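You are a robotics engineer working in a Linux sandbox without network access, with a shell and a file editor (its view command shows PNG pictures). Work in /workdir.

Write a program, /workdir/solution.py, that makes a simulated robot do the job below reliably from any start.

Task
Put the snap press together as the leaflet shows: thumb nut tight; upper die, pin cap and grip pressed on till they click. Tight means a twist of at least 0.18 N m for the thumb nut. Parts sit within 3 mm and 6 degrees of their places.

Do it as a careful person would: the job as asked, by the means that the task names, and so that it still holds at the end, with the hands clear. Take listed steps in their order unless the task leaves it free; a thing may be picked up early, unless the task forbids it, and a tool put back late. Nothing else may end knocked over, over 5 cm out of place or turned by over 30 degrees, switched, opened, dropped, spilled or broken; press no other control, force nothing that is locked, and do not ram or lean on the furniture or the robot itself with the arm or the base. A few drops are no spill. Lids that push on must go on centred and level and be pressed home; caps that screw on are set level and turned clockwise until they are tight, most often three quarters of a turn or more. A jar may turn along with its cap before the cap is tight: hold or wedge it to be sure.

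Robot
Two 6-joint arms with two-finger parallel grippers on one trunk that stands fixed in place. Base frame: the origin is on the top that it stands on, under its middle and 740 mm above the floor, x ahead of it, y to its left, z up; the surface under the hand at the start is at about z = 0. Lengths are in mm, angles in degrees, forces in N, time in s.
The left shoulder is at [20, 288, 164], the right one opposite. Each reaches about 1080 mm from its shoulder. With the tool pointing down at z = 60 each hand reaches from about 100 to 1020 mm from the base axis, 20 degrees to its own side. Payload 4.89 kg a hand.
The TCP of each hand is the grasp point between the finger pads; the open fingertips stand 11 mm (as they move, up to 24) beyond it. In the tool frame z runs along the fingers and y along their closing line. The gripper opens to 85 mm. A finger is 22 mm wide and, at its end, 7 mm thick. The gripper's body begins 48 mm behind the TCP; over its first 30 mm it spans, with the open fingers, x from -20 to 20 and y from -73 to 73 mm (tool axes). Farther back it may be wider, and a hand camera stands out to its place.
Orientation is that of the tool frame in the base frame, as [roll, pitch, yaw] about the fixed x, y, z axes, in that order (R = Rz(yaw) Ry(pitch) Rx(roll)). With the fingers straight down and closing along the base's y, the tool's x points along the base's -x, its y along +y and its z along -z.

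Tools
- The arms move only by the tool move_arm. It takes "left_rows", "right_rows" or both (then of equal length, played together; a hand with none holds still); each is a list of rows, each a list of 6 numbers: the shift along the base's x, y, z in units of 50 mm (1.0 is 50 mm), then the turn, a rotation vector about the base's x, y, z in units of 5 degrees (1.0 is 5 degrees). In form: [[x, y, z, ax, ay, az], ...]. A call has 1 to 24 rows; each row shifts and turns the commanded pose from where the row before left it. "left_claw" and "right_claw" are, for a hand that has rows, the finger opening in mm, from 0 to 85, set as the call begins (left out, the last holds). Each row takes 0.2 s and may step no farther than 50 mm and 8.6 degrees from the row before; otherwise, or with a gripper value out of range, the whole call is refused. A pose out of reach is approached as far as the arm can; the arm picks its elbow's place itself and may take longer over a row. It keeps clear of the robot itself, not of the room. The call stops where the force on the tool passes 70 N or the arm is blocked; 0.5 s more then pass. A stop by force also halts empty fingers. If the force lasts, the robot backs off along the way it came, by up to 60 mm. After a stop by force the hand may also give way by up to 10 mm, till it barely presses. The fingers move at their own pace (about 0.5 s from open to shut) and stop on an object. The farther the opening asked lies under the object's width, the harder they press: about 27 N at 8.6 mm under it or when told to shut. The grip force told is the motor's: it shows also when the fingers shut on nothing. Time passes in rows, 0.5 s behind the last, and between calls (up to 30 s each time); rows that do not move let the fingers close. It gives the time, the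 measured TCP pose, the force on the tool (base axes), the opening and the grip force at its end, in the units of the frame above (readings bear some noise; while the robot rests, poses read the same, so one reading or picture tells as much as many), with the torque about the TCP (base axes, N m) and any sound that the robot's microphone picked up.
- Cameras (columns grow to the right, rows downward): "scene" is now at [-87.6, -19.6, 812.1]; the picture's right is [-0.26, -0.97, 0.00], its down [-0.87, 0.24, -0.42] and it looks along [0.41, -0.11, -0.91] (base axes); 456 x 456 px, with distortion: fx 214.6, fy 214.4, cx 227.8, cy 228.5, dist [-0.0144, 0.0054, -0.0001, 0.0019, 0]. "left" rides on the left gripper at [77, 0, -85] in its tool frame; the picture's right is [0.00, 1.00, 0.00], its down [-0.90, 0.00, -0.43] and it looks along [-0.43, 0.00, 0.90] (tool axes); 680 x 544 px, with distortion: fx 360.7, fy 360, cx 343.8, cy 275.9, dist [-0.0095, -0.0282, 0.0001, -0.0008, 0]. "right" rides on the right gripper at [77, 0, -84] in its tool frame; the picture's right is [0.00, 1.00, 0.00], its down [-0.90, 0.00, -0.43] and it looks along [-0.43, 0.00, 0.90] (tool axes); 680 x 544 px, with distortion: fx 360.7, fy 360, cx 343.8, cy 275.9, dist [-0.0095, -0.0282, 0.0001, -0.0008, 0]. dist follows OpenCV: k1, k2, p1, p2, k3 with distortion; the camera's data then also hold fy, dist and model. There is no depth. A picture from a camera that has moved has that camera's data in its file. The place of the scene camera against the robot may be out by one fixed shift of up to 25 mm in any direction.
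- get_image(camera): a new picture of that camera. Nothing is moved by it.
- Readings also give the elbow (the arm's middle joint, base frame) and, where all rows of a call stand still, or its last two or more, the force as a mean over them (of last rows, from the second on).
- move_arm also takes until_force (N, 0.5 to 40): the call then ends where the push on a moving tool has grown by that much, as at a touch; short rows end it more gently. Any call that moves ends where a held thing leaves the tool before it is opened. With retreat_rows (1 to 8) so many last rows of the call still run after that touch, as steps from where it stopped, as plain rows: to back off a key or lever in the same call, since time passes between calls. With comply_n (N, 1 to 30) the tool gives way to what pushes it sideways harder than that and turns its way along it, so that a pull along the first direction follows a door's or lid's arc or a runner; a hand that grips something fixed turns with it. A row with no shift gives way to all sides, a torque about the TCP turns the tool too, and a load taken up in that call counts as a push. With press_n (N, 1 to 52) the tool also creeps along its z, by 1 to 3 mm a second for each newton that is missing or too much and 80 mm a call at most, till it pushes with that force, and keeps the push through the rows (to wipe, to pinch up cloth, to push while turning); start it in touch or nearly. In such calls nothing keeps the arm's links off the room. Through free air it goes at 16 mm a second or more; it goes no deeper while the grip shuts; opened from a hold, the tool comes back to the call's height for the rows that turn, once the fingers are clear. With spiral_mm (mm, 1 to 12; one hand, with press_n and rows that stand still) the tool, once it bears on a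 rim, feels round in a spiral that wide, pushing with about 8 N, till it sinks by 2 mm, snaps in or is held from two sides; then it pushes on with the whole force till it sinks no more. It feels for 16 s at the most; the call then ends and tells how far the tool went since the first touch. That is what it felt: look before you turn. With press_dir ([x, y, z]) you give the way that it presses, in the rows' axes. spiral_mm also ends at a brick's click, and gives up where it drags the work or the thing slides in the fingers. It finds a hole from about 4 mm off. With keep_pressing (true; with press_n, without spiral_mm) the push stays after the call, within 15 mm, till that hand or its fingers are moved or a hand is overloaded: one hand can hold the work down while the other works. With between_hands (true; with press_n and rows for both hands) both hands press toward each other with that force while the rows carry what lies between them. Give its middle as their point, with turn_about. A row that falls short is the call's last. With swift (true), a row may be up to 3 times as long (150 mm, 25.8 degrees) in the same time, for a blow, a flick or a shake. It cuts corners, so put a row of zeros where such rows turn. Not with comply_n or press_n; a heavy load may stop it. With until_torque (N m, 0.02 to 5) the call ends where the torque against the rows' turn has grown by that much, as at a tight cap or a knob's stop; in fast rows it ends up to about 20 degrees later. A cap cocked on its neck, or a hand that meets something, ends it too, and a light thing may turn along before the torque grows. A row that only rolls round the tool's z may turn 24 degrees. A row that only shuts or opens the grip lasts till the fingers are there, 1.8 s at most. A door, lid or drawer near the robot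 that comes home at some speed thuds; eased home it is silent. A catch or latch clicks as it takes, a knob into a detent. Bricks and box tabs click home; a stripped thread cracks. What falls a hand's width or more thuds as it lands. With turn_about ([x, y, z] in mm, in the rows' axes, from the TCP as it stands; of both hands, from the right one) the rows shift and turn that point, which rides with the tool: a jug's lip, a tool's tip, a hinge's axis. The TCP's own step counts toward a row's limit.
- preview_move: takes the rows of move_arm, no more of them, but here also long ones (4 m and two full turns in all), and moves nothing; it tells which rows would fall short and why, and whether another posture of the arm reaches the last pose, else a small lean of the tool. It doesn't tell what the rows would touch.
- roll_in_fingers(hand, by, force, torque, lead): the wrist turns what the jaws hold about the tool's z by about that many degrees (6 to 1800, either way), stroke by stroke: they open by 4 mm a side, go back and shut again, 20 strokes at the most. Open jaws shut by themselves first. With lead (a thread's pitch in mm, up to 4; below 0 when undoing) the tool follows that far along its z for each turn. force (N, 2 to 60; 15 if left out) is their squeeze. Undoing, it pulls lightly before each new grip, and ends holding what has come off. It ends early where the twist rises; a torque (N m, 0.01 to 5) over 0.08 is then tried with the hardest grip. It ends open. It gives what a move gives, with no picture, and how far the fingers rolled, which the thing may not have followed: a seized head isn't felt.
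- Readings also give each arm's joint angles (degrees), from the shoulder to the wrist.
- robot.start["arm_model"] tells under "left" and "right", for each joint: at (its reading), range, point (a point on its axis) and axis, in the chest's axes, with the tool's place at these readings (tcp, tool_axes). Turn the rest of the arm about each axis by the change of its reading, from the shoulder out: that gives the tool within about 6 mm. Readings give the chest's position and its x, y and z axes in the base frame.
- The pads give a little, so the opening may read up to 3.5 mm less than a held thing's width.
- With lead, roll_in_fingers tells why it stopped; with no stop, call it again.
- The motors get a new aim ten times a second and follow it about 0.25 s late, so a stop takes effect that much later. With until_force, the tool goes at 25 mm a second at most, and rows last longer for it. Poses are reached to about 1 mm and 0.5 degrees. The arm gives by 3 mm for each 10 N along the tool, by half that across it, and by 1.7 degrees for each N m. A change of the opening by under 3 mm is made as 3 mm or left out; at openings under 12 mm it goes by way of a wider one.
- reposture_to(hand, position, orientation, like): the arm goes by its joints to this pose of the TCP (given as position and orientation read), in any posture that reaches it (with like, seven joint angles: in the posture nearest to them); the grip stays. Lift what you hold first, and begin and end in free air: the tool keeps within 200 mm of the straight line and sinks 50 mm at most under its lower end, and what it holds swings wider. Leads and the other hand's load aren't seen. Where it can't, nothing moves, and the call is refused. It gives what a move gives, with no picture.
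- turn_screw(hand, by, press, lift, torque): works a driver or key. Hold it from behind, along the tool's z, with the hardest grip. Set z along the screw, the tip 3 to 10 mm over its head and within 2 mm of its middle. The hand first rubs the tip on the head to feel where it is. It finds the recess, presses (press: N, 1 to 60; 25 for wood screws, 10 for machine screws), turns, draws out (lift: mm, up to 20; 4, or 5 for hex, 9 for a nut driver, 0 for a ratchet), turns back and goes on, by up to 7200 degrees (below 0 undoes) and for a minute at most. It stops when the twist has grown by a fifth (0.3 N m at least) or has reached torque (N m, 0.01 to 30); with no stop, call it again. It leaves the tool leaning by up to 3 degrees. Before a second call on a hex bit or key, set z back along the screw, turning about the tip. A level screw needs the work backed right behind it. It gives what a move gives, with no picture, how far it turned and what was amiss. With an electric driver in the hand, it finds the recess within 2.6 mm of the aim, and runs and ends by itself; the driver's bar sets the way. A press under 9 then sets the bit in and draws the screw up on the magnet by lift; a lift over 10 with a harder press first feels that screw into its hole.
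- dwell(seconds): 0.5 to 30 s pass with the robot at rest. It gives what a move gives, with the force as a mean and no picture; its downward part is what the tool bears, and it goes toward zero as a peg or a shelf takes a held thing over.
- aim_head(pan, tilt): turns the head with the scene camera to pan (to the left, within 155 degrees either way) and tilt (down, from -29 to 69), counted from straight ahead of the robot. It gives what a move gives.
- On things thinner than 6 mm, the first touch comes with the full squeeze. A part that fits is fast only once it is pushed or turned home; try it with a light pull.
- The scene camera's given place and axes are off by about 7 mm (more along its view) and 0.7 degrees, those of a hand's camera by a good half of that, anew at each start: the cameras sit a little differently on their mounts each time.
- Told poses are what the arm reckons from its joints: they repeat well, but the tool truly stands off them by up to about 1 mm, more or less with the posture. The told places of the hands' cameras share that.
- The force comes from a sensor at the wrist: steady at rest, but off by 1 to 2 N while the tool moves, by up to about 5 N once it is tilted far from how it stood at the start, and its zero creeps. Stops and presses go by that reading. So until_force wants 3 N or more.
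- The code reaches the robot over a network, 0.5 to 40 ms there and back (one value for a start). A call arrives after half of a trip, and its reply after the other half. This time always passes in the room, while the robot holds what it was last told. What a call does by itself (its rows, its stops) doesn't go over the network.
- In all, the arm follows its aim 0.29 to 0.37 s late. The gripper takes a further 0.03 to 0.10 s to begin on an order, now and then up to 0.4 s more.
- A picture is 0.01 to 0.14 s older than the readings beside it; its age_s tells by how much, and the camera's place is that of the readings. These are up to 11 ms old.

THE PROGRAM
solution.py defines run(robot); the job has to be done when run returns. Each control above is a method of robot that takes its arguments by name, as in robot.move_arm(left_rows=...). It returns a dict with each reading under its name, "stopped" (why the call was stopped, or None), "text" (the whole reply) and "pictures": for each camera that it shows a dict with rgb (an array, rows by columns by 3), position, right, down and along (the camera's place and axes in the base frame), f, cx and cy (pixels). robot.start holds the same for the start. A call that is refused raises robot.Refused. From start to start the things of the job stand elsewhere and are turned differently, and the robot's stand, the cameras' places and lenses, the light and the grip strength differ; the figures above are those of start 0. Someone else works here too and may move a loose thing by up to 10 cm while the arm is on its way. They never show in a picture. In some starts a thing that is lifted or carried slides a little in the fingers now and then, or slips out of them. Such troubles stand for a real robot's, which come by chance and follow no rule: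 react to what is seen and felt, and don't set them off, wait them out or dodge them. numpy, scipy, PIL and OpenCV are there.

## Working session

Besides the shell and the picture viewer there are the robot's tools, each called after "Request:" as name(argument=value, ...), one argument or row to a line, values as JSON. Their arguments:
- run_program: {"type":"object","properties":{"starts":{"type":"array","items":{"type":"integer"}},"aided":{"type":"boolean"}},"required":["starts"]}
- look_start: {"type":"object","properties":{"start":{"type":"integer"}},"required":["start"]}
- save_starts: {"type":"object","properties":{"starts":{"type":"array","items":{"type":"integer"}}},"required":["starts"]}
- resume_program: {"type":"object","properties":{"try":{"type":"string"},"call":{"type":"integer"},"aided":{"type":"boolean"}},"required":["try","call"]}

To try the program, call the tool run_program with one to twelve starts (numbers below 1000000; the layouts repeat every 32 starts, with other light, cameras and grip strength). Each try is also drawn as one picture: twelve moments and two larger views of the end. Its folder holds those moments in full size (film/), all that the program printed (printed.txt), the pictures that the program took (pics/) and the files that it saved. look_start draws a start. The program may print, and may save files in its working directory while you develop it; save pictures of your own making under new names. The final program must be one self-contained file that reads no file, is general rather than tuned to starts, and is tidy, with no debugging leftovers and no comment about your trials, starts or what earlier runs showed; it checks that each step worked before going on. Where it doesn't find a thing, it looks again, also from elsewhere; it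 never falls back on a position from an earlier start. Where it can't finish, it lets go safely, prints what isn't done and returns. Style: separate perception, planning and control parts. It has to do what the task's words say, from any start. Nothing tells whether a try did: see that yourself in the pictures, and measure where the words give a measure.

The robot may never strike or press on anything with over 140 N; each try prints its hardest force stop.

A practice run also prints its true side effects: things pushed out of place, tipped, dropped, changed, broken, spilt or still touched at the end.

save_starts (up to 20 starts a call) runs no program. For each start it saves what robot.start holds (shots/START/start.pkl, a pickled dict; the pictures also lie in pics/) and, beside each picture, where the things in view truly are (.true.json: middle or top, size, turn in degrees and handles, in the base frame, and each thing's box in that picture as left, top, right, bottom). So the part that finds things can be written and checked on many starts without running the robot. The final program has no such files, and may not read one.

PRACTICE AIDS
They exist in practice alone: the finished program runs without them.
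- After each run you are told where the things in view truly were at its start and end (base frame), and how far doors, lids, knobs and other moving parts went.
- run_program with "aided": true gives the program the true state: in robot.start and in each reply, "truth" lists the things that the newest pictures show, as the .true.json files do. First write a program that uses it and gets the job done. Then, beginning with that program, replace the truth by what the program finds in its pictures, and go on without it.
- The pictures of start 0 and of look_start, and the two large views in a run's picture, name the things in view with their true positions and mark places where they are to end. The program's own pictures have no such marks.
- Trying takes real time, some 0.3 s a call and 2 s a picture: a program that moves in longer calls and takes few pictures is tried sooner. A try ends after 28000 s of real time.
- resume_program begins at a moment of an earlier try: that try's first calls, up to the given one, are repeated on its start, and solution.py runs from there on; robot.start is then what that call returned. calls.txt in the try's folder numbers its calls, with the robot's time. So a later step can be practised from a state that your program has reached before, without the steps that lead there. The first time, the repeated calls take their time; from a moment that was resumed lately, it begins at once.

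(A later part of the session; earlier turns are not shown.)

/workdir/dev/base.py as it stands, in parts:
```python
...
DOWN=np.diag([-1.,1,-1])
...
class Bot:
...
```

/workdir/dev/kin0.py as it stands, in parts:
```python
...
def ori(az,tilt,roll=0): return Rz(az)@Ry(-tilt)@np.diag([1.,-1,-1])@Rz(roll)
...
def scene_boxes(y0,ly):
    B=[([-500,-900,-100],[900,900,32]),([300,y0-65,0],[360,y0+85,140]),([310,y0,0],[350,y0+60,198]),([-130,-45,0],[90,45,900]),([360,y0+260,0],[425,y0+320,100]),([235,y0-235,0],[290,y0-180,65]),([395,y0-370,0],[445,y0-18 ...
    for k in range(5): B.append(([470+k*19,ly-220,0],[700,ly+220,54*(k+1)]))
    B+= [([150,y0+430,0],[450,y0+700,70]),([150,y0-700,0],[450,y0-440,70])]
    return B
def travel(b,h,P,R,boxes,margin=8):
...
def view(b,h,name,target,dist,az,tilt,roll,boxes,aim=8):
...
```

```bash
cd /workdir; cat > explore2.py <<'E'
def run(robot):
    b=Bot(robot)
    y0=30
    B=scene_boxes(y0,-240)
    h='right'
    view(b,h,'p_top0',[330,y0,100],280,180,17,0,B)
    view(b,h,'p_top1',[330,y0,100],280,90,17,0,B)
    view(b,h,'p_top2',[330,y0,100],280,270,17,0,B)
    view(b,h,'p_f1',[330,y0,100],260,0,20,180,B)
    view(b,h,'p_f2',[330,y0,90],240,45,40,180,B)
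    view(b,h,'p_s1',[330,y0-20,80],240,90,45,180,B)
    view(b,h,'p_s2',[330,y0-30,70],200,90,62,180,B)
    view(b,h,'p_s3',[330,y0,150],200,90,62,180,B)
    view(b,h,'p_b1',[330,y0,100],240,135,35,180,B)
    view(b,h,'p_b2',[330,y0,100],240,180,22,180,B)
    view(b,h,'p_stud',[265,y0,40],150,60,45,180,B)
    view(b,h,'p_head',[330,y0-40,130],150,90,20,0,B)
    view(b,h,'l_top',[357,-250,20],230,180,17,0,B)
    view(b,h,'l_f1',[357,-250,20],200,0,35,180,B)
    view(b,h,'l_f2',[430,-235,35],190,0,50,180,B)
    view(b,h,'l_s1',[357,-250,25],190,90,45,180,B)
    view(b,h,'l_pin',[275,-185,35],160,60,45,180,B)
    view(b,h,'l_grip',[316,-399,15],160,20,35,180,B)
    view(b,h,'l_grip2',[316,-399,15],160,180,17,0,B)
    view(b,h,'l_b',[357,-250,25],200,180,10,180,B)
    travel(b,h,[380,-300,330],DOWN,B)
    h='left'
    view(b,h,'s_top',[325,266,20],220,180,17,0,B)
    view(b,h,'s_f1',[325,266,30],200,0,40,180,B)
    view(b,h,'s_s1',[280,240,25],170,-50,45,180,B)
    view(b,h,'s_b1',[385,266,40],190,200,45,180,B)
    view(b,h,'s_nut',[216,399,8],150,-120,35,180,B)
    view(b,h,'s_nut2',[216,399,8],150,180,17,0,B)
    view(b,h,'q_1',[330,y0,100],260,180,17,0,B)
    view(b,h,'q_2',[330,y0,100],240,-45,45,180,B)
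    view(b,h,'q_3',[330,y0,100],240,-90,45,180,B)
    view(b,h,'q_4',[330,y0,100],240,-135,45,180,B)
    view(b,h,'q_5',[330,y0,100],240,-160,58,180,B)
    view(b,h,'q_pole',[30,0,150],400,-150,45,180,B)
    travel(b,'right',[300,-150,250],ori(180,0),B)
    view(b,h,'q_hand',[300,-150,330],300,-90,65,180,B)
E
cat dev/base.py dev/kin0.py explore2.py > solution.py
```

```text
(no output)
```

Request:
run_program(
  starts=[5],
)

```text
start 5: the program ran to its end; ended at 83 s after 63 calls; force stops 0; side effects: none; picture: runs/005_start5/film.png
truly, at the start (base frame, mm): lower die middle [388.0, 224.0, 31.0], turned 93.0 degrees; edge guide middle [357.0, -256.0, 29.0], turned 2.0 degrees; guide bushing middle [257.0, 258.0, 27.0], turned 147.0 degrees; return spring middle [301.0, 205.0, 21.0], turned 13.0 degrees; ram middle [383.0, 314.0, 53.0], turned 93.0 degrees; press lever middle [431.0, -233.0, 40.0], turned -88.0 degrees; pivot pin middle [275.0, -183.0, 34.0], turned 92.0 degrees; thumb nut middle [216.0, 399.0, 8.0], turned 38.0 degrees; upper die middle [268.0, 218.0, 16.0], turned 93.0 degrees; pin cap middle [313.0, -258.0, 15.0], turned 156.0 degrees; lever grip middle [316.0, -399.0, 12.0], turned 115.0 degrees; press leaflet middle [585.0, -240.0, 133.0], turned -90.0 degrees; small neck band middle [500.0, 347.0, 2.0], its own corners [[465.0, 268.0, 1.0], [531.0, 267.0, 1.0], [534.0, 268.0, 2.0], [468.0, 268.0, 3.0]], 56% lying open; lever board middle [357.0, -251.0, 15.0], turned -88.0 degrees; press frame middle [330.0, 30.0, 98.0], turned -90.0 degrees; small parts board middle [325.0, 266.0, 15.0], turned -87.0 degrees
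truly, at the end (base frame, mm): lower die middle [388.0, 224.0, 31.0], turned 93.0 degrees; edge guide middle [357.0, -256.0, 29.0], turned 2.0 degrees; guide bushing middle [257.0, 258.0, 27.0], turned 147.0 degrees; return spring middle [301.0, 205.0, 21.0], turned 13.0 degrees; ram middle [383.0, 314.0, 53.0], turned 93.0 degrees; press lever middle [431.0, -233.0, 40.0], turned -88.0 degrees; pivot pin middle [275.0, -183.0, 34.0], turned 92.0 degrees; thumb nut middle [216.0, 399.0, 8.0], turned 38.0 degrees; upper die middle [268.0, 218.0, 16.0], turned 93.0 degrees; pin cap middle [313.0, -258.0, 15.0], turned 156.0 degrees; lever grip middle [316.0, -399.0, 12.0], turned 115.0 degrees; lever board middle [357.0, -251.0, 15.0], turned -88.0 degrees; press frame middle [330.0, 30.0, 98.0], turned -90.0 degrees; press leaflet middle [585.0, -240.0, 133.0], turned -90.0 degrees; orange shorts middle [275.0, -495.0, 42.0], its own corners (two of the hem, then the upper outer ends) [[227.0, -467.0, 1.0], [261.0, -551.0, 1.0], [313.0, -519.0, 4.0], [312.0, -470.0, 1.0]], the middle of its top edge [349.0, -475.0, 2.0], 19% lying open
80.  35. ]
p_top1 [-0.2 -0.2 -0.3] [ 0.1  -0.1  -0.33] [32.8, -9.9, 0.0, 113.5, 113.2, 75.8, 124.3] [ 32.7  -9.8 113.3 112.9  75.8 123.9]
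p_top2 [ 0.  -0.2 -0.2] [0.3 0.  0.2] [52.1, 17.1, 0.0, 78.7, 82.5, 100.2, -36.9] [ 52.2  17.3  78.4  82.1 100.3 -36.5]
no p_f1
p_f2 [-0.3  0.1  0.3] [-0.14  0.14  0.1 ] [43.5, -16.4, 0.0, 145.3, 168.6, 89.0, -1.2] [ 43.5 -16.3 145.4 169.1  89.1  -1.1]
p_s1 [ 0.2  0.3 -0.1] [ 0.    0.07 -0.33] [5.5, -19.4, 0.0, 143.3, 129.6, 45.3, -81.8] [  5.5 -19.4 143.2 129.3  45.3 -82.3]
p_s2 [ 0.5  0.2 -0.2] [ 0.   -0.14  0.44] [-2.8, -6.6, 0.0, 153.3, 140.8, 28.2, -96.8] [ -2.8  -6.7 153.7 141.7  28.1 -96. ]
p_s3 [ 0.  -0.5  0.2] [ 0.2 -0.  -0.1] [3.3, -16.2, 0.0, 147.0, 137.3, 28.0, -82.7] [  3.5 -16.1 146.8 137.3  28.2 -82.5]
p_b1 [-0.6  0.4  0.5] [-0.06  0.06 -0.04] [20.0, 5.0, 0.0, 105.8, 94.3, 58.7, -119.5] [  19.9    5.   105.9   94.4   58.7 -119.7]
p_b2 [ 0.3  0.1 -0.2] [ 0.09  0.1  -0.14] [34.9, 15.8, 0.0, 86.3, 83.8, 77.5, -147.0] [  34.9   15.8   86.3   83.7   77.6 -147.1]
no p_stud
p_head [-0.1 -0.1  0.2] [0.3 0.  0.1] [25.4, -10.2, 0.0, 130.4, 129.2, 71.7, 116.7] [ 25.5 -10.1 130.3 129.1  72.  116.9]
l_top [ 0.5  0.2 -0.5] [ 0.19 -0.2  -0.26] [4.8, -2.1, 0.0, 119.9, 101.0, 88.3, 4.8] [  4.9  -2.1 119.7 100.7  88.6   4.7]
no l_f1
no l_f2
l_s1 [ 0.  -0.3 -0.3] [ 0.1  -0.28  0.02] [-37.1, -17.1, 0.0, 145.0, 96.9, 55.4, -137.1] [ -36.8  -17.   144.9   96.9   55.5 -136.7]
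no l_pin
no l_grip
no l_grip2
no l_b
s_top [-0.4  0.1  0.1] [-0.1  -0.2   0.23] [2.8, -6.8, 0.0, 125.7, 102.1, 89.0, 2.9] [  3.   -6.6 125.5 101.9  89.1   2.8]
no s_f1
no s_s1
no s_b1
no s_nut
no s_nut2
q_1 [ 0.4  0.1 -0.2] [ 0.19  0.3  -0.26] [31.1, 7.2, 0.0, 93.5, 85.7, 81.4, 29.8] [31.1  6.9 93.8 86.1 81.3 30. ]
q_2 [-0.2 -0.1  0.3] [ 0. -0. -0.] [29.7, -33.4, 0.0, 156.1, 166.7, 79.2, -10.9] [ 29.7 -33.4 156.1 166.7  79.2 -11. ]
q_3 [ 0.6 -0.2  0. ] [-0.2   0.07 -0.07] [-3.0, -26.9, 0.0, 141.2, 111.1, 44.9, -94.4] [ -2.9 -27.1 141.4 111.4  45.1 -94.1]
q_4 [-0.2  0.2 -1.1] [ 0.12 -0.02  0.13] [7.9, 5.3, 0.0, 108.8, 83.1, 55.7, -136.7] [   7.9    5.4  108.6   82.9   55.7 -136.9]
q_5 [-0.2  0.   0.7] [ 0. -0. -0.] [13.8, 28.4, 0.0, 83.9, 59.2, 61.9, -160.5] [  13.8   28.4   83.9   59.3   61.9 -160.5]
q_pole [-0.2  0.2 -0.2] [-0.07 -0.16  0.04] [13.2, -14.6, 0.0, 107.0, 56.5, 61.0, -146.4] [  13.2  -14.4  106.8   56.3   61.  -146.4]
q_hand [-0.3  0.1  0.3] [-0.3   0.13 -0.27] [6.5, -32.7, 0.0, 128.5, 108.9, 25.4, -75.5] [  6.6 -32.7 128.6 109.8  25.8 -74.6]
```

```bash
cd /workdir; cat > dev/mont.py <<'E'
import sys
from PIL import Image, ImageDraw
out=sys.argv[1]; cols=int(sys.argv[2]); sc=float(sys.argv[3]); fs=sys.argv[4:]
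ims=[]
for f in fs:
    box=None
    if ':' in f: f,b=f.split(':'); box=tuple(int(v) for v in b.split(','))
    im=Image.open(f).convert('RGB')
    if box: im=im.crop(box)
    im=im.resize((int(im.width*sc),int(im.height*sc)),Image.LANCZOS)
    ImageDraw.Draw(im).text((3,3),f.split('/')[-1],fill=(255,255,0)); ims.append(im)
w=max(i.width for i in ims); h=max(i.height for i in ims)
M=Image.new('RGB',(w*cols,h*((len(ims)+cols-1)//cols)))
for k,i in enumerate(ims): M.paste(i,(w*(k%cols),h*(k//cols)))
M.save(out)
E
cd runs/005_start5; python3 ../../dev/mont.py /tmp/a.png 3 0.95 p_f2.png p_s1.png p_s2.png p_s3.png p_b1.png p_head.png q_2.png q_4.png q_5.png;  python3 ../../dev/mont.py /tmp/b.png 2 1 q_pole.png q_hand.png l_s1.png s_top.png
```

```text
(no output)
```

View /tmp/a.png

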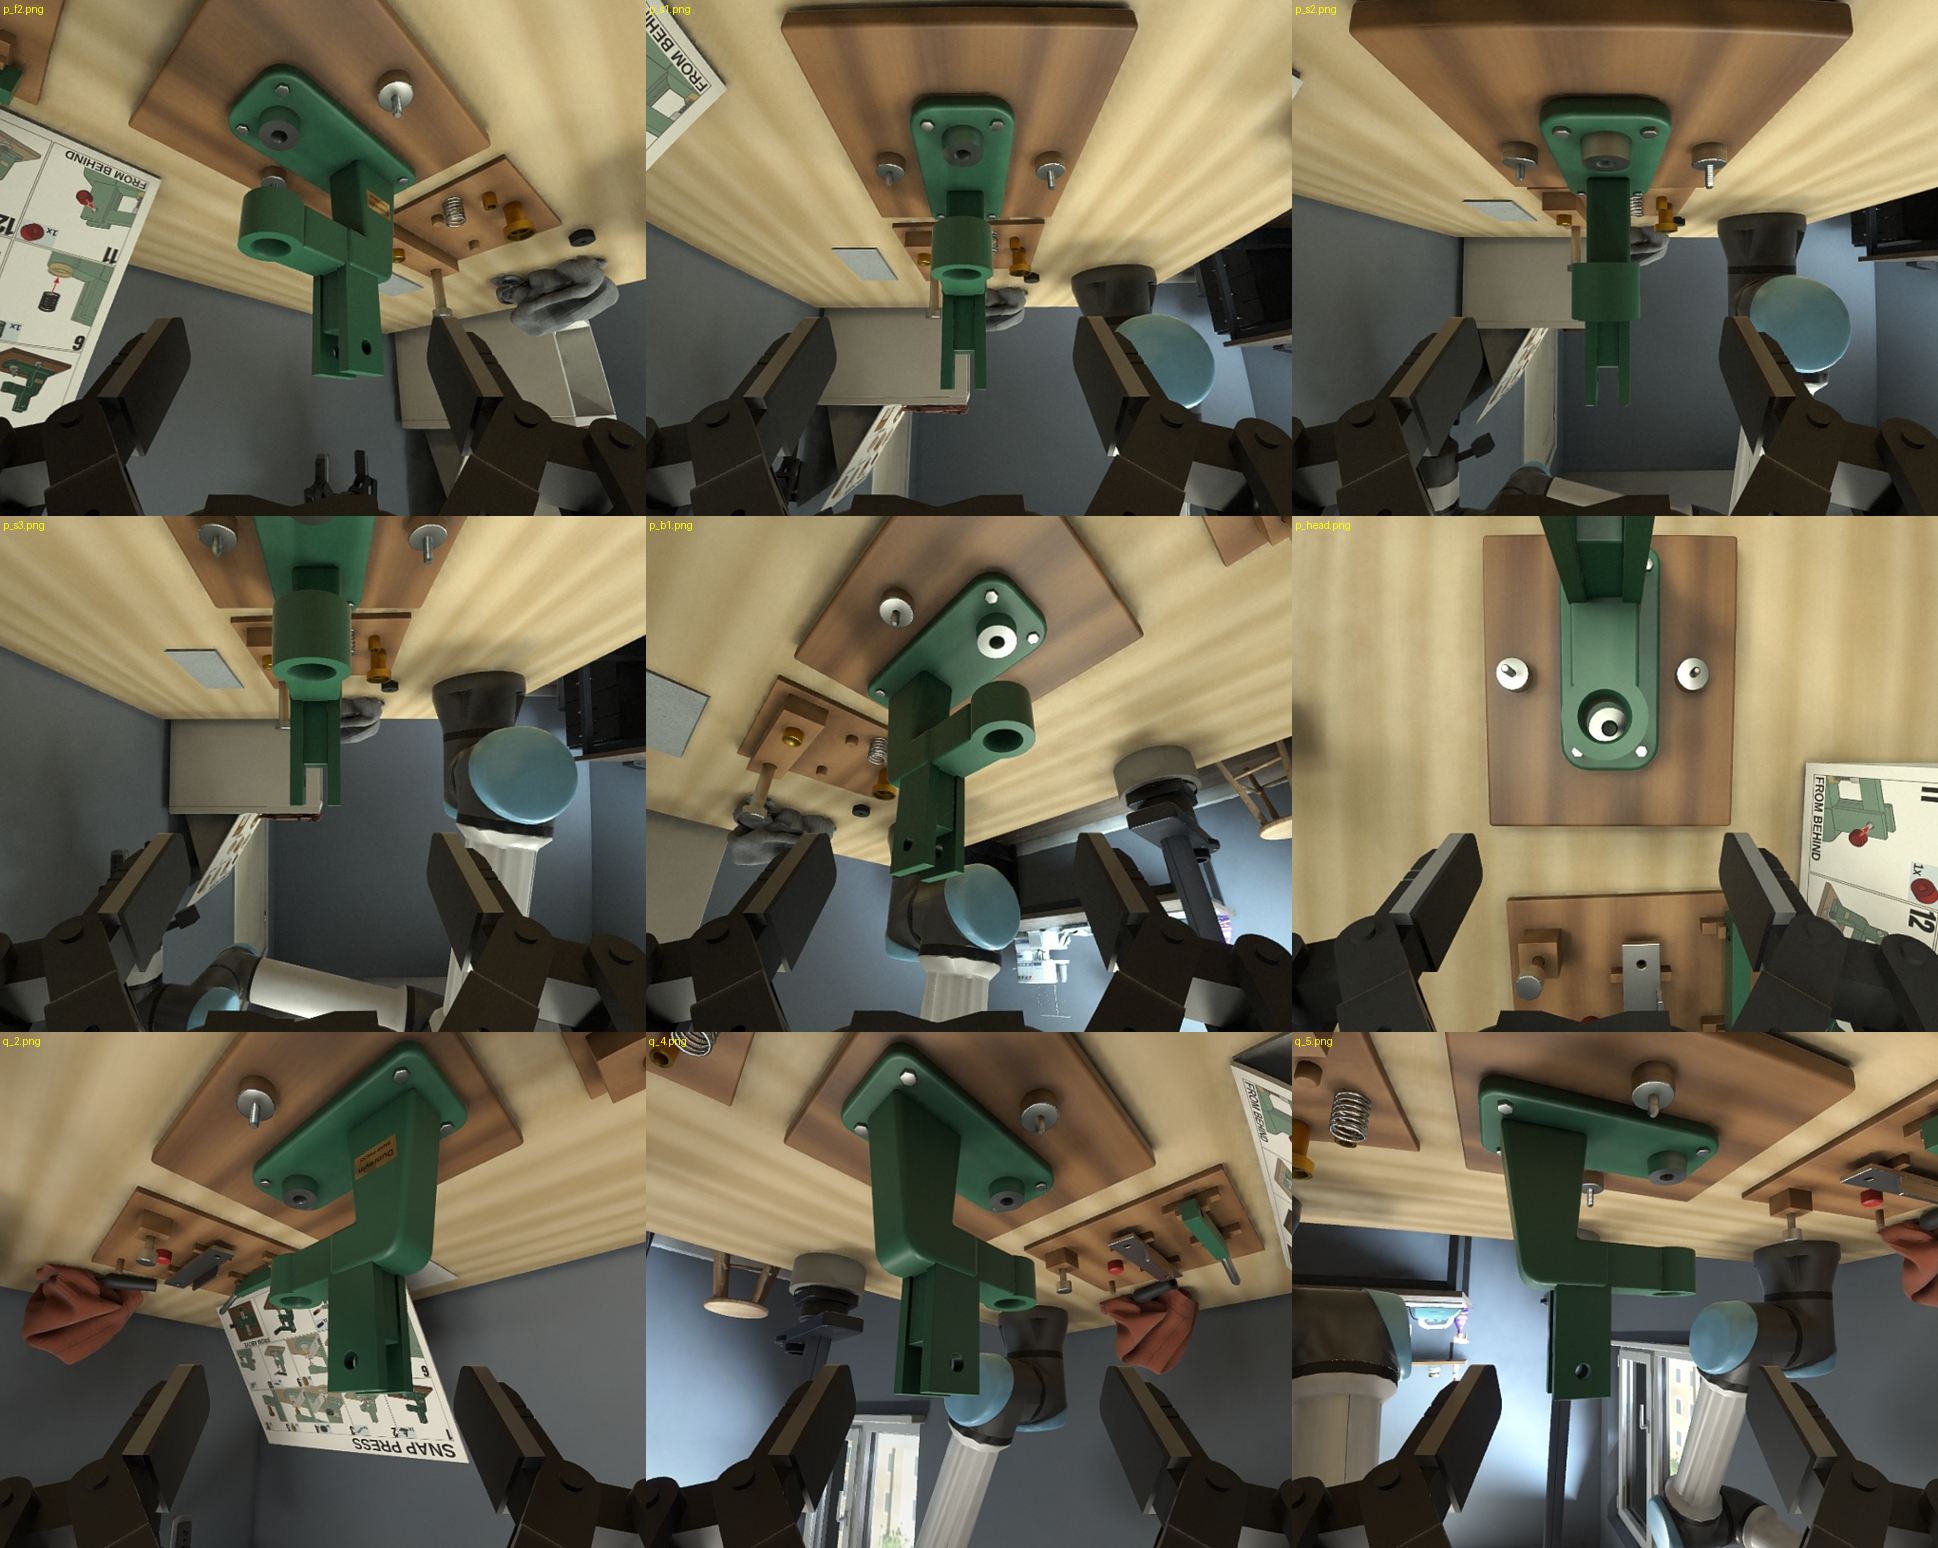

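View /tmp/b.png

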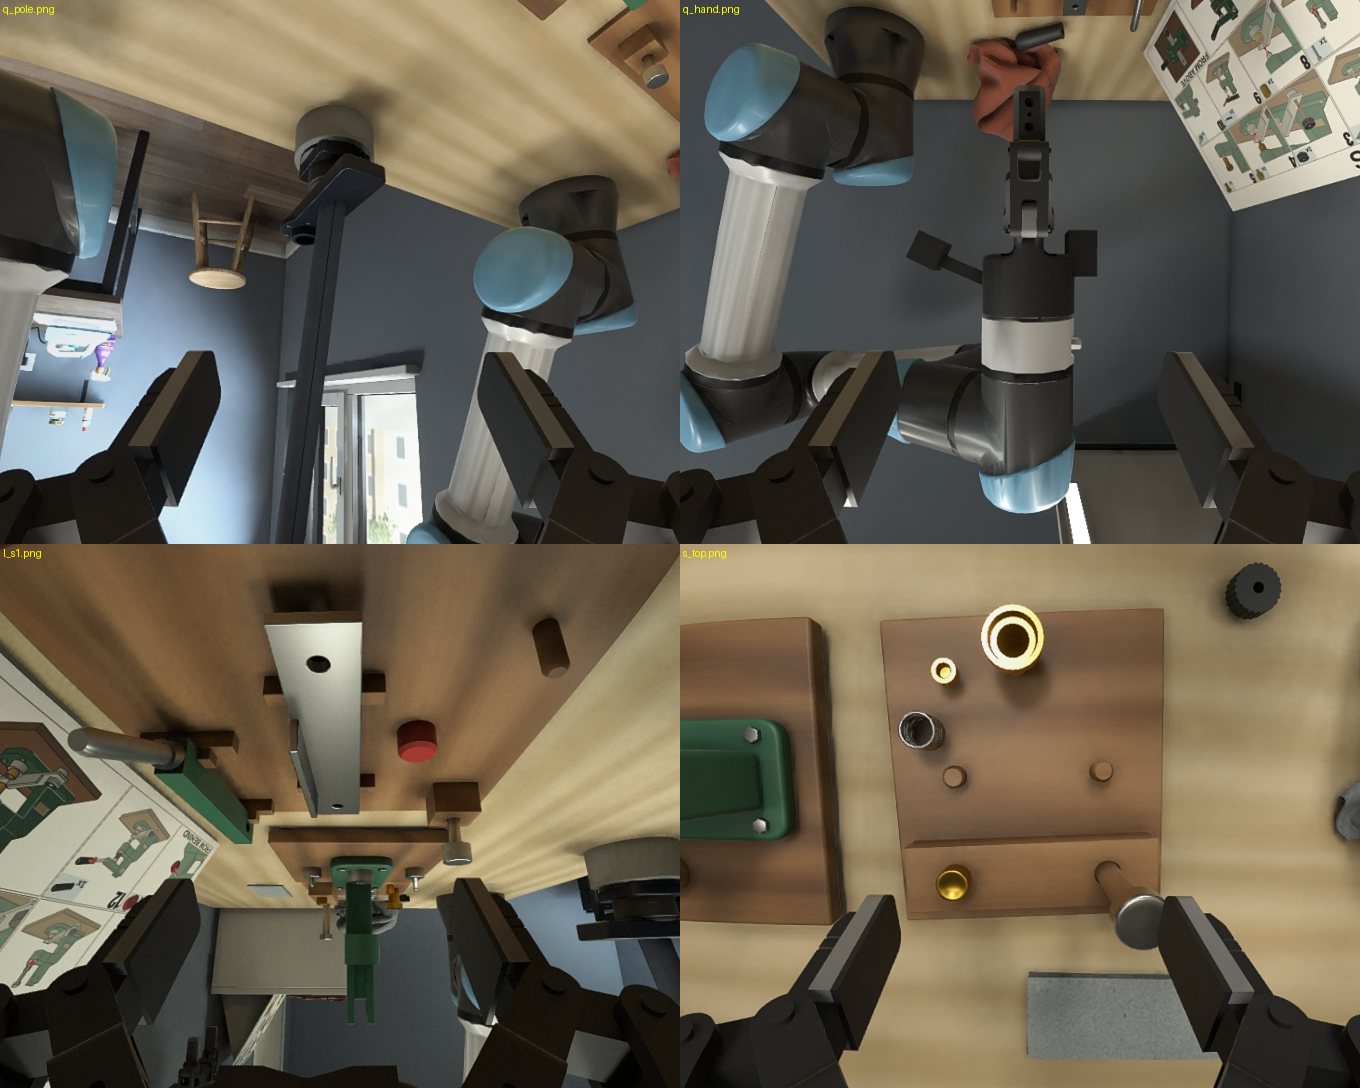

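```bash
cd /workdir; cat > dev/tri.py <<'E'
import pickle,numpy as np,cv2
def load(f): return pickle.load(open(f+'.pkl','rb'))
def ray(p,uv):
    K=np.array([[p['f'],0,p['cx']],[0,p['fy'],p['cy']],[0,0,1]])
    x,y=cv2.undistortPoints(np.array([[uv]],float),K,np.array(p['dist'],float))[0,0]
    d=p['right']*x+p['down']*y+p['along']
    return p['position'],d/np.linalg.norm(d)
def tri(obs,dir):
    A=np.zeros((3,3));b=np.zeros(3);rs=[]
    for n,uv in obs.items():
        o,d=ray(load(dir+n),uv); M=np.eye(3)-np.outer(d,d); A+=M;b+=M@o; rs.append((M,o))
    X=np.linalg.solve(A,b)
    return np.round(X,1),np.round([np.linalg.norm(M@(X-o)) for M,o in rs],1)
def onplane(p,uv,ax,v):
    o,d=ray(p,uv); return np.round(o+d*(v-o[ax])/d[ax],1)
E
cat > /tmp/t.py <<'E'
import sys; sys.path.insert(0,'/workdir/dev')
from tri import *
D='/workdir/runs/005_start5/'
T={n:((k%3)*646,(k//3)*516) for k,n in enumerate('p_f2 p_s1 p_s2 p_s3 p_b1 p_head q_2 q_4 q_5'.split())}
def m(**k): return {n:((v[0]-T[n][0])/.95,(v[1]-T[n][1])/.95) for n,v in k.items()}
F=dict(anvil=m(p_f2=(280,136),p_s1=(963,153),p_b1=(997,642),p_head=(1609,728),q_5=(1668,1167)),
bore=m(p_f2=(268,249),p_s1=(961,274),p_b1=(1002,738),p_head=(1605,716)),
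post=m(p_f2=(395,97),p_s1=(1051,170),p_head=(1512,674),q_2=(256,1105)),
far=m(p_s1=(890,170),p_b1=(896,612),p_head=(1692,674),q_5=(1653,1095)),
stud=m(p_f2=(397,114),q_2=(256,1124),p_s2=(1709,187)),
pin=m(q_5=(1654,1117),p_s2=(1521,181),p_b1=(895,625)),
pf=m(p_f2=(366,348),q_2=(350,1360)),pb=m(p_b1=(908,843),q_5=(1583,1371),q_4=(957,1363)),
c1=m(p_f2=(352,376),q_2=(328,1391),p_s1=(987,388)),c2=m(p_f2=(383,374),q_2=(377,1393)),
bolt1=m(p_f2=(283,90),p_s1=(997,126),p_b1=(1033,638)),bolt2=m(q_2=(402,1076),p_f2=(404,181)))
for k,v in F.items():
    X,e=tri(v,D); print(k,X-[330,30,0],e)
p=load(D+'q_5')
for n,uv in dict(a=(1503,1120),b=(1585,1133),c=(1578,1241),d=(1521,1275),e=(1554,1291),f=(1607,1286),g=(1608,1243),h=(1554,1399),i=(1610,1396)).items():
    print(n,onplane(p,m(q_5=uv)['q_5'],0,347)-[330,30,0])
p=load(D+'p_head')
for n,(uv,z) in dict(headL=((1562,716),128),headR=((1648,716),128),boreL=((1577,716),128),boreR=((1633,716),128),armL=((1571,650),128),armR=((1636,650),128),baseL=((1561,755),30),baseR=((1658,690),30),baseF=((1610,770),30),postL=((1496,674),31),postR=((1528,674),31),brd=((1490,825),18),brd2=((1737,536),18)).items():
    print(n,onplane(p,m(p_head=uv)['p_head'],2,z)-[330,30,0])
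E
python3 /tmp/t.py
```

```text
anvil [  4.3 -34.7  40.5] [4.8 3.7 5.  9.9 2.5]
bore [  5.2 -35.  128.5] [ 5.9  3.4  4.7 10.1]
post [-66.7   3.6  28.3] [5.1 4.8 8.6 1.9]
far [62.8  5.1 29.1] [5.8 5.4 9.1 2.6]
stud [-62.7   3.5  42. ] [1.9 3.  3.1]
pin [66.2  5.1 44. ] [2.4 3.3 2.2]
pf [ -7.9  26.3 180.5] [1.4 1.4]
pb [ 22.6  31.6 182.1] [2.6 0.9 3. ]
c1 [ -8.4  11.1 196. ] [1.1 1.7 2.6]
c2 [ -7.3  43.  196.6] [3.4 3.4]
bolt1 [-15.3 -50.7  31. ] [4.7 0.8 4.3]
bolt2 [-17.8  80.6  25.8] [0.7 0.7]
a [17.  79.7 34.6]
b [17.  29.7 32.6]
c [ 17.   33.3 104.1]
d [ 17.   66.2 127.1]
e [ 17.   47.3 135.6]
f [ 17.   14.5 131.1]
g [ 17.   13.9 103.6]
h [ 17.   46.  197.6]
i [ 17.   12.4 198. ]
headL [-23.6 -33.4 128. ]
headR [ 14.  -33.3 128. ]
boreL [-17.  -33.4 128. ]
boreR [  7.5 -33.3 128. ]
armL [-19.4  -5.2 128. ]
armR [  8.6  -5.1 128. ]
baseL [-40.7 -52.9  30. ]
baseR [29.2 -6.1 30. ]
baseF [ -5.1 -63.8  30. ]
postL [-86.2   4.6  31. ]
postR [-63.4   4.6  31. ]
brd [ -98.7 -107.9   18. ]
brd2 [ 87.5 108.   18. ]
```

```bash
cd /workdir; cat > dev/fit.py <<'E'
import pickle,numpy as np,cv2,math
from scipy.spatial.transform import Rotation as Rot
from PIL import Image
def rv(v): return Rot.from_rotvec(np.radians(np.asarray(v,float))).as_matrix()
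A=lambda *v:np.array(v,float)
def perp(a):
    u=np.cross(a,[0.31,0.17,0.93]) if abs(a[2])<0.7 else np.cross(a,[0.95,0.3,0]); u/=np.linalg.norm(u); return u,np.cross(a,u)
class Box:
    def __init__(s,lo,hi,n=10,edges=True,R=np.eye(3),t=np.zeros(3),skip=()): s.lo,s.hi,s.n,s.e,s.R,s.t,s.skip=A(*lo),A(*hi),n,edges,R,t,skip
    def edges(s,o):
        P=[];T=[]
        if not s.e: return np.zeros((0,3)),np.zeros((0,3))
        for k in range(3):
            i,j=(k+1)%3,(k+2)%3
            for a in (0,1):
                for b in (0,1):
                    if (i,a) in s.skip or (j,b) in s.skip: continue
                    p=np.zeros((s.n,3)); p[:,k]=s.lo[k]+(s.hi[k]-s.lo[k])*(np.arange(s.n)+.5)/s.n
                    p[:,i]=(s.lo,s.hi)[a][i]; p[:,j]=(s.lo,s.hi)[b][j]; P.append(p); T.append(np.tile(np.eye(3)[k],(s.n,1)))
        return np.vstack(P)@s.R.T+s.t,np.vstack(T)@s.R.T
    def hides(s,P,o):
        P=(P-s.t)@s.R; o=(o-s.t)@s.R
        d=o-P; d[np.abs(d)<1e-9]=1e-9
        t0=(s.lo+.15-P)/d; t1=(s.hi-.15-P)/d
        a=np.minimum(t0,t1).max(1); b=np.maximum(t0,t1).min(1)
        return (b>np.maximum(a,0))&(a<1)
class Ring:
    def __init__(s,c,ax,r,n=24): s.c,s.ax,s.r,s.n=A(*c),A(*ax),r,n
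    def edges(s,o):
        u,v=perp(s.ax); t=np.arange(s.n)[:,None]*2*np.pi/s.n
        return s.c+s.r*(u*np.cos(t)+v*np.sin(t)),v*np.cos(t)-u*np.sin(t)
    def hides(s,P,o): return np.zeros(len(P),bool)
class Cyl:
    def __init__(s,a,b,r,n=24,m=8,rims=(1,1),r1=None,edges=True):
        s.a,s.b,s.r,s.n,s.m,s.rims,s.e=A(*a),A(*b),r,n,m,rims,edges; s.L=np.linalg.norm(s.b-s.a); s.ax=(s.b-s.a)/s.L; s.r1=r if r1 is None else r1
    def edges(s,o):
        if not s.e: return np.zeros((0,3)),np.zeros((0,3))
        E=[Ring(c,s.ax,r,s.n).edges(o) for c,r,k in zip((s.a,s.b),(s.r,s.r1),s.rims) if k]
        w=o-s.a; h=w@s.ax; w=w-s.ax*h; D=np.linalg.norm(w); w=w/D; v=np.cross(s.ax,w); c=np.clip((s.r+(s.r1-s.r)*h/s.L)/D,-.999,.999)
        for sg in (-1,1):
            e=w*c+sg*v*math.sqrt(1-c*c); t=(np.arange(s.m)[:,None]+.5)/s.m
            p0=s.a+e*s.r; p1=s.b+e*s.r1
            E.append((p0+(p1-p0)*t,np.tile((p1-p0)/np.linalg.norm(p1-p0),(s.m,1))))
        return np.vstack([e[0] for e in E]),np.vstack([e[1] for e in E])
    def hides(s,P,o):
        d=o-P; q=P-s.a; dz=d@s.ax; qz=q@s.ax; dz[np.abs(dz)<1e-9]=1e-9
        d2=d-dz[:,None]*s.ax; q2=q-qz[:,None]*s.ax
        a=(d2*d2).sum(1)+1e-12; b=(d2*q2).sum(1); c=(q2*q2).sum(1)-(min(s.r,s.r1)-.15)**2; D=b*b-a*c; sq=np.sqrt(np.maximum(D,0))
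        t0=(.15-qz)/dz; t1=(s.L-.15-qz)/dz
        lo=np.maximum(np.minimum(t0,t1),(-b-sq)/a); hi=np.minimum(np.maximum(t0,t1),(-b+sq)/a)
        return (D>0)&(hi>np.maximum(lo,0))&(lo<1)
def load(f):
    p=pickle.load(open(f+'.pkl','rb')); p['name']=f.split('/')[-1]
    C=np.column_stack([p['right'],p['down'],p['along']]); u,_,v=np.linalg.svd(C); p['C']=u@v
    p['img']=cv2.GaussianBlur(np.sqrt(p['rgb'].astype(np.float32)/255+.02),(0,0),0.7)
    g=p['rgb'].max(2); 
    m=np.zeros(g.shape,np.uint8)
    if p.get('open',True):
        cv2.fillPoly(m,[np.array([(0,430),(50,410),(120,350),(165,325),(225,325),(228,400),(185,510),(490,510),(445,400),(445,325),(520,325),(570,350),(640,410),(680,430),(680,544),(0,544)])],1)
    p['mask']=m
    return p
def proj(p,o,C,P):
    q=(P-o)@C; x=q[:,:2]/np.maximum(q[:,2:],1); r2=np.minimum((x*x).sum(1,keepdims=True),2); k1,k2,p1,p2,k3=p['dist']
    xd=x*(1+r2*(k1+r2*(k2+r2*k3)))+np.c_[2*p1*x[:,0]*x[:,1]+p2*(r2[:,0]+2*x[:,0]**2),p1*(r2[:,0]+2*x[:,1]**2)+2*p2*x[:,0]*x[:,1]]
    return xd*[p['f'],p['fy']]+[p['cx'],p['cy']]
def campose(p,v):
    h=p['hand'][0]; n=p['name']
    e=A(*[v.get(f'{h}e{k}',0) for k in range(6)])+A(*[v.get(f'{n}_{k}',0) for k in range(6)])
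    return p['position']+p['C']@e[:3],p['C']@rv(e[3:])
def samples(model,v,p,vis=False):
    o,C=campose(p,v); parts=model(v); Ps=[];Ts=[]
    for R,t,prims in parts:
        ol=(o-t)@R
        for pr in prims:
            P,T=pr.edges(ol); Ps.append(P@R.T+t); Ts.append(T@R.T)
    P=np.vstack(Ps);T=np.vstack(Ts); uv=proj(p,o,C,P)
    if not vis: return uv
    ok=((P-o)@C[:,2]>20)
    for R,t,prims in parts:
        for pr in prims: ok&=~pr.hides((P-t)@R,(o-t)@R)
    tn=proj(p,o,C,P+T*.2)-uv; L=np.linalg.norm(tn,axis=1); tn/=L[:,None]+1e-9
    H,W=p['mask'].shape
    ok&=(uv[:,0]>3)&(uv[:,0]<W-4)&(uv[:,1]>3)&(uv[:,1]<H-4)
    ii=np.clip(uv.astype(int),0,[W-1,H-1]); ok&=p['mask'][ii[:,1],ii[:,0]]==0
    return uv,np.c_[-tn[:,1],tn[:,0]],ok
def match(p,uv,n,rng):
    s=np.arange(-rng-1,rng+1.01,.5); t=np.c_[n[:,1],-n[:,0]]; I=0
    for k in (-1,0,1):
        q=(uv[:,None]+n[:,None]*s[None,:,None]+k*t[:,None]).astype(np.float32)
        I=I+cv2.remap(p['img'],q[...,0],q[...,1],cv2.INTER_CUBIC,borderMode=cv2.BORDER_REPLICATE)/3
    g=np.linalg.norm(I[:,2:]-I[:,:-2],axis=2); s=s[1:-1]
    pk=np.zeros(g.shape,bool); pk[:,1:-1]=(g[:,1:-1]>=g[:,:-2])&(g[:,1:-1]>g[:,2:])
    sc=pk*g/(g+.06)*np.exp(-.5*(s/(rng*.6))**2); k=np.clip(sc.argmax(1),1,len(s)-2); i=np.arange(len(k))
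    a,b,c=g[i,k-1],g[i,k],g[i,k+1]; off=s[k]+.5*np.clip(.5*(a-c)/np.minimum(a-2*b+c,-1e-9),-.5,.5)
    return off,np.where((sc.max(1)>0)&(b>.018),b/(b+.04),0)
def fit(model,v,free,views,ranges,verbose=True):
    v=dict(v); v0=dict(v); keys=list(free)
    for rng in ranges:
        Js=[];rs=[];ws=[]
        for p in views:
            uv,n,ok=samples(model,v,p,True)
            if ok.sum()==0: continue
            off,w=match(p,uv[ok],n[ok],rng); J=np.zeros((ok.sum(),len(keys)))
            for j,k in enumerate(keys):
                if '_' in k and not k.startswith(p['name']+'_'): continue
                if k[1:2]=='e' and k[2:].isdigit() and k[0]!=p['hand'][0]: continue
                u=dict(v); u[k]=u.get(k,0)+.01
                J[:,j]=((samples(model,u,p)-uv)[ok]*n[ok]).sum(1)/.01
            Js.append(J);rs.append(off);ws.append(w)
        J=np.vstack(Js);r=np.concatenate(rs);w=np.concatenate(ws); dx=np.zeros(len(keys))
        pr=np.array([1/free[k]**2 for k in keys]); cur=np.array([v.get(k,0)-v0.get(k,0) for k in keys])
        for it in range(6):
            e=r-J@dx; ww=w/(1+(e/max(.5,rng/4))**2)**2/max(1,rng/3)**2
            H=J.T@(J*ww[:,None])+np.diag(pr); dx=np.linalg.solve(H,J.T@(ww*r)-pr*cur)
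        for k,d in zip(keys,dx): v[k]=v.get(k,0)+d
    if verbose: print('n',len(r),'med',np.median(np.abs(e[w>0])).round(3),'inl',((np.abs(e)<.8)&(w>0)).mean().round(2))
    return v
def overlay(model,v,views,out,cols=3,size=420,pad=12):
    ims=[]
    for p in views:
        uv,n,ok=samples(model,v,p,True); uv=uv[ok]; n=n[ok]
        if not len(uv): continue
        c=(uv.min(0)+uv.max(0))/2; S=size/((uv.max(0)-uv.min(0)).max()+2*pad)
        M=np.array([[S,0,size/2-S*c[0]],[0,S,size/2-S*c[1]]])
        im=cv2.warpAffine((255*(p['rgb']/255)**.7).astype(np.uint8),M,(size,size),flags=cv2.INTER_CUBIC)
        for q in uv: 
            x,y=np.round(M[:,:2]@q+M[:,2]).astype(int); im[max(y-1,0):y+1,max(x-1,0):x+1]=(255,0,255)
        cv2.putText(im,p['name'],(3,14),0,.5,(255,255,0)); ims.append(im)
    while len(ims)%cols: ims.append(np.zeros_like(ims[0]))
    Image.fromarray(np.vstack([np.hstack(ims[i:i+cols]) for i in range(0,len(ims),cols)])).save(out)
def show(v,keys): print(' '.join(f'{k}={v.get(k,0):.2f}' for k in keys if '_' not in k))
E
cat > dev/m_press.py <<'E'
import sys; sys.path.insert(0,'/workdir/dev')
from fit import *
D='/workdir/runs/005_start5/'
views=[load(D+n) for n in 'p_top0 p_top1 p_top2 p_f2 p_s1 p_s2 p_s3 p_b1 p_b2 p_head q_1 q_2 q_3 q_4 q_5'.split()]
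g=dict(yd=-35,ra=13,za=42,rah=4.5,rh=19,rb=12,zh0=100,zh1=130,px=66,py=5,rp=11.5,zp=30,rs=3,zs=45,zq=43,fx=16,fi=8,fy0=12,fy1=46,fz=196,hy=29,hz=179,hr=5.5,ax=14,az0=102,az1=130,zb=30,bz=18)
def model(v):
    g=type('G',(),v)
    P=[Cyl((0,g.yd,g.zb),(0,g.yd,g.za),g.ra),Ring((0,g.yd,g.za),(0,0,1),g.rah),Cyl((0,g.yd,g.zh0),(0,g.yd,g.zh1),g.rh,n=36),Ring((0,g.yd,g.zh1),(0,0,1),g.rb),
       Box((-g.ax,g.yd+10,g.az0),(g.ax,14,g.az1),skip=[(1,0),(1,1)]),Box((-15,32,30),(15,68,128),edges=False),Box((-15,10,102),(15,50,130),edges=False),Box((-8,16,130),(8,42,165),edges=False),
       Box((-95,-110,0),(95,110,g.bz),n=16,edges=v.get('board',0))]
    for s in (-1,1):
        P+=[Cyl((s*g.px,g.py,g.bz),(s*g.px,g.py,g.zp),g.rp),Cyl((s*g.px,g.py,g.zp),(s*g.px,g.py,g.zs if s<0 else g.zq),g.rs,n=8,m=5,rims=(0,0)),
            Box((min(s*g.fx,s*g.fi),g.fy0,131),(max(s*g.fx,s*g.fi),g.fy1,g.fz),skip=[(2,0)]),Ring((s*g.fx,g.hy,g.hz),(1,0,0),g.hr)]
    return [(rv([0,0,v.get('yaw',0)]),A(330+v.get('X',0),30+v.get('Y',0),0),P)]
if __name__=='__main__':
    he={f'{h}e{k}':(5 if k<3 else .6) for h in 'lr' for k in range(6)}
    v=dict(g,board=1)
    v=fit(model,v,he,views,[16,12,12,8,8,6]); show(v,he)
    fr=dict(he,**{k:3 for k in g})
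    v=fit(model,v,fr,views,[6,5,4,4,3,3]); show(v,fr)
    v['board']=0
    for p in views: fr.update({f"{p['name']}_{k}":(.5 if k<3 else .1) for k in range(6)})
    v=fit(model,v,fr,views,[3,3,2,2]); show(v,fr)
    for p in views: print(p['name'],np.round([v[f"{p['name']}_{k}"] for k in range(6)],2))
    pickle.dump(v,open('/workdir/dev/press_v.pkl','wb'))
    overlay(model,v,[views[i] for i in (0,3,5,7,9,14)],'/tmp/a.png',3,600)
E
time python3 dev/m_press.py
```

```text
n 6489 med 1.382 inl 0.28
le0=-0.76 le1=-3.30 le2=1.14 le3=-0.26 le4=-0.32 le5=-0.01 re0=-5.01 re1=2.44 re2=-1.49 re3=0.27 re4=1.83 re5=0.88
n 6462 med 0.66 inl 0.41
le0=-1.62 le1=-3.05 le2=1.23 le3=-0.21 le4=-0.16 le5=-0.19 re0=-5.01 re1=2.09 re2=-1.47 re3=0.22 re4=1.83 re5=1.00 yd=-34.92 ra=14.34 za=42.72 rah=5.41 rh=18.89 rb=11.92 zh0=100.04 zh1=130.20 px=65.54 py=5.36 rp=10.52 zp=29.17 rs=1.93 zs=45.00 zq=43.00 fx=15.37 fi=7.87 fy0=13.53 fy1=47.55 fz=196.16 hy=30.03 hz=180.77 hr=4.27 ax=13.73 az0=100.27 az1=129.00 zb=29.00 bz=16.55
n 5358 med 0.45 inl 0.44
le0=-2.12 le1=-2.46 le2=0.59 le3=-0.01 le4=-0.01 le5=-0.29 re0=-5.29 re1=1.84 re2=-1.83 re3=0.16 re4=1.94 re5=1.01 yd=-34.84 ra=14.35 za=42.05 rah=5.37 rh=19.06 rb=11.79 zh0=99.78 zh1=130.03 px=65.19 py=5.52 rp=10.61 zp=29.07 rs=1.93 zs=45.00 zq=43.00 fx=15.48 fi=7.76 fy0=13.78 fy1=47.85 fz=196.33 hy=30.52 hz=181.19 hr=4.44 ax=14.20 az0=100.20 az1=128.97 zb=28.20 bz=16.72
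p_top0 [ 0.18  0.02 -0.03  0.    0.02  0.01]
p_top1 [ 0.81 -0.16 -0.03  0.02  0.16  0.  ]
p_top2 [-0.14 -0.04  0.01  0.02 -0.03  0.  ]
p_f2 [-0.47  0.13  0.11 -0.03 -0.08 -0.02]
p_s1 [-0.39 -0.04  0.08 -0.   -0.08 -0.03]
p_s2 [-0.03  0.05 -0.05 -0.   -0.    0.01]
p_s3 [-0.27 -0.06 -0.03  0.01 -0.05  0.01]
p_b1 [-0.06 -0.1  -0.15  0.02 -0.02 -0.01]
p_b2 [ 0.42  0.32  0.08 -0.06  0.09  0.02]
p_head [-0.05 -0.12  0.01  0.01 -0.    0.01]
q_1 [ 0.21  0.1   0.07 -0.    0.05  0.02]
q_2 [-0.06  0.14 -0.1  -0.03 -0.01  0.02]
q_3 [-0.02 -0.17  0.23  0.03 -0.   -0.  ]
q_4 [-0.16 -0.13 -0.13  0.02 -0.04 -0.01]
q_5 [ 0.02  0.07 -0.08 -0.01  0.   -0.02]
real	0m15.631s
user	0m16.484s
sys	0m0.272s
```

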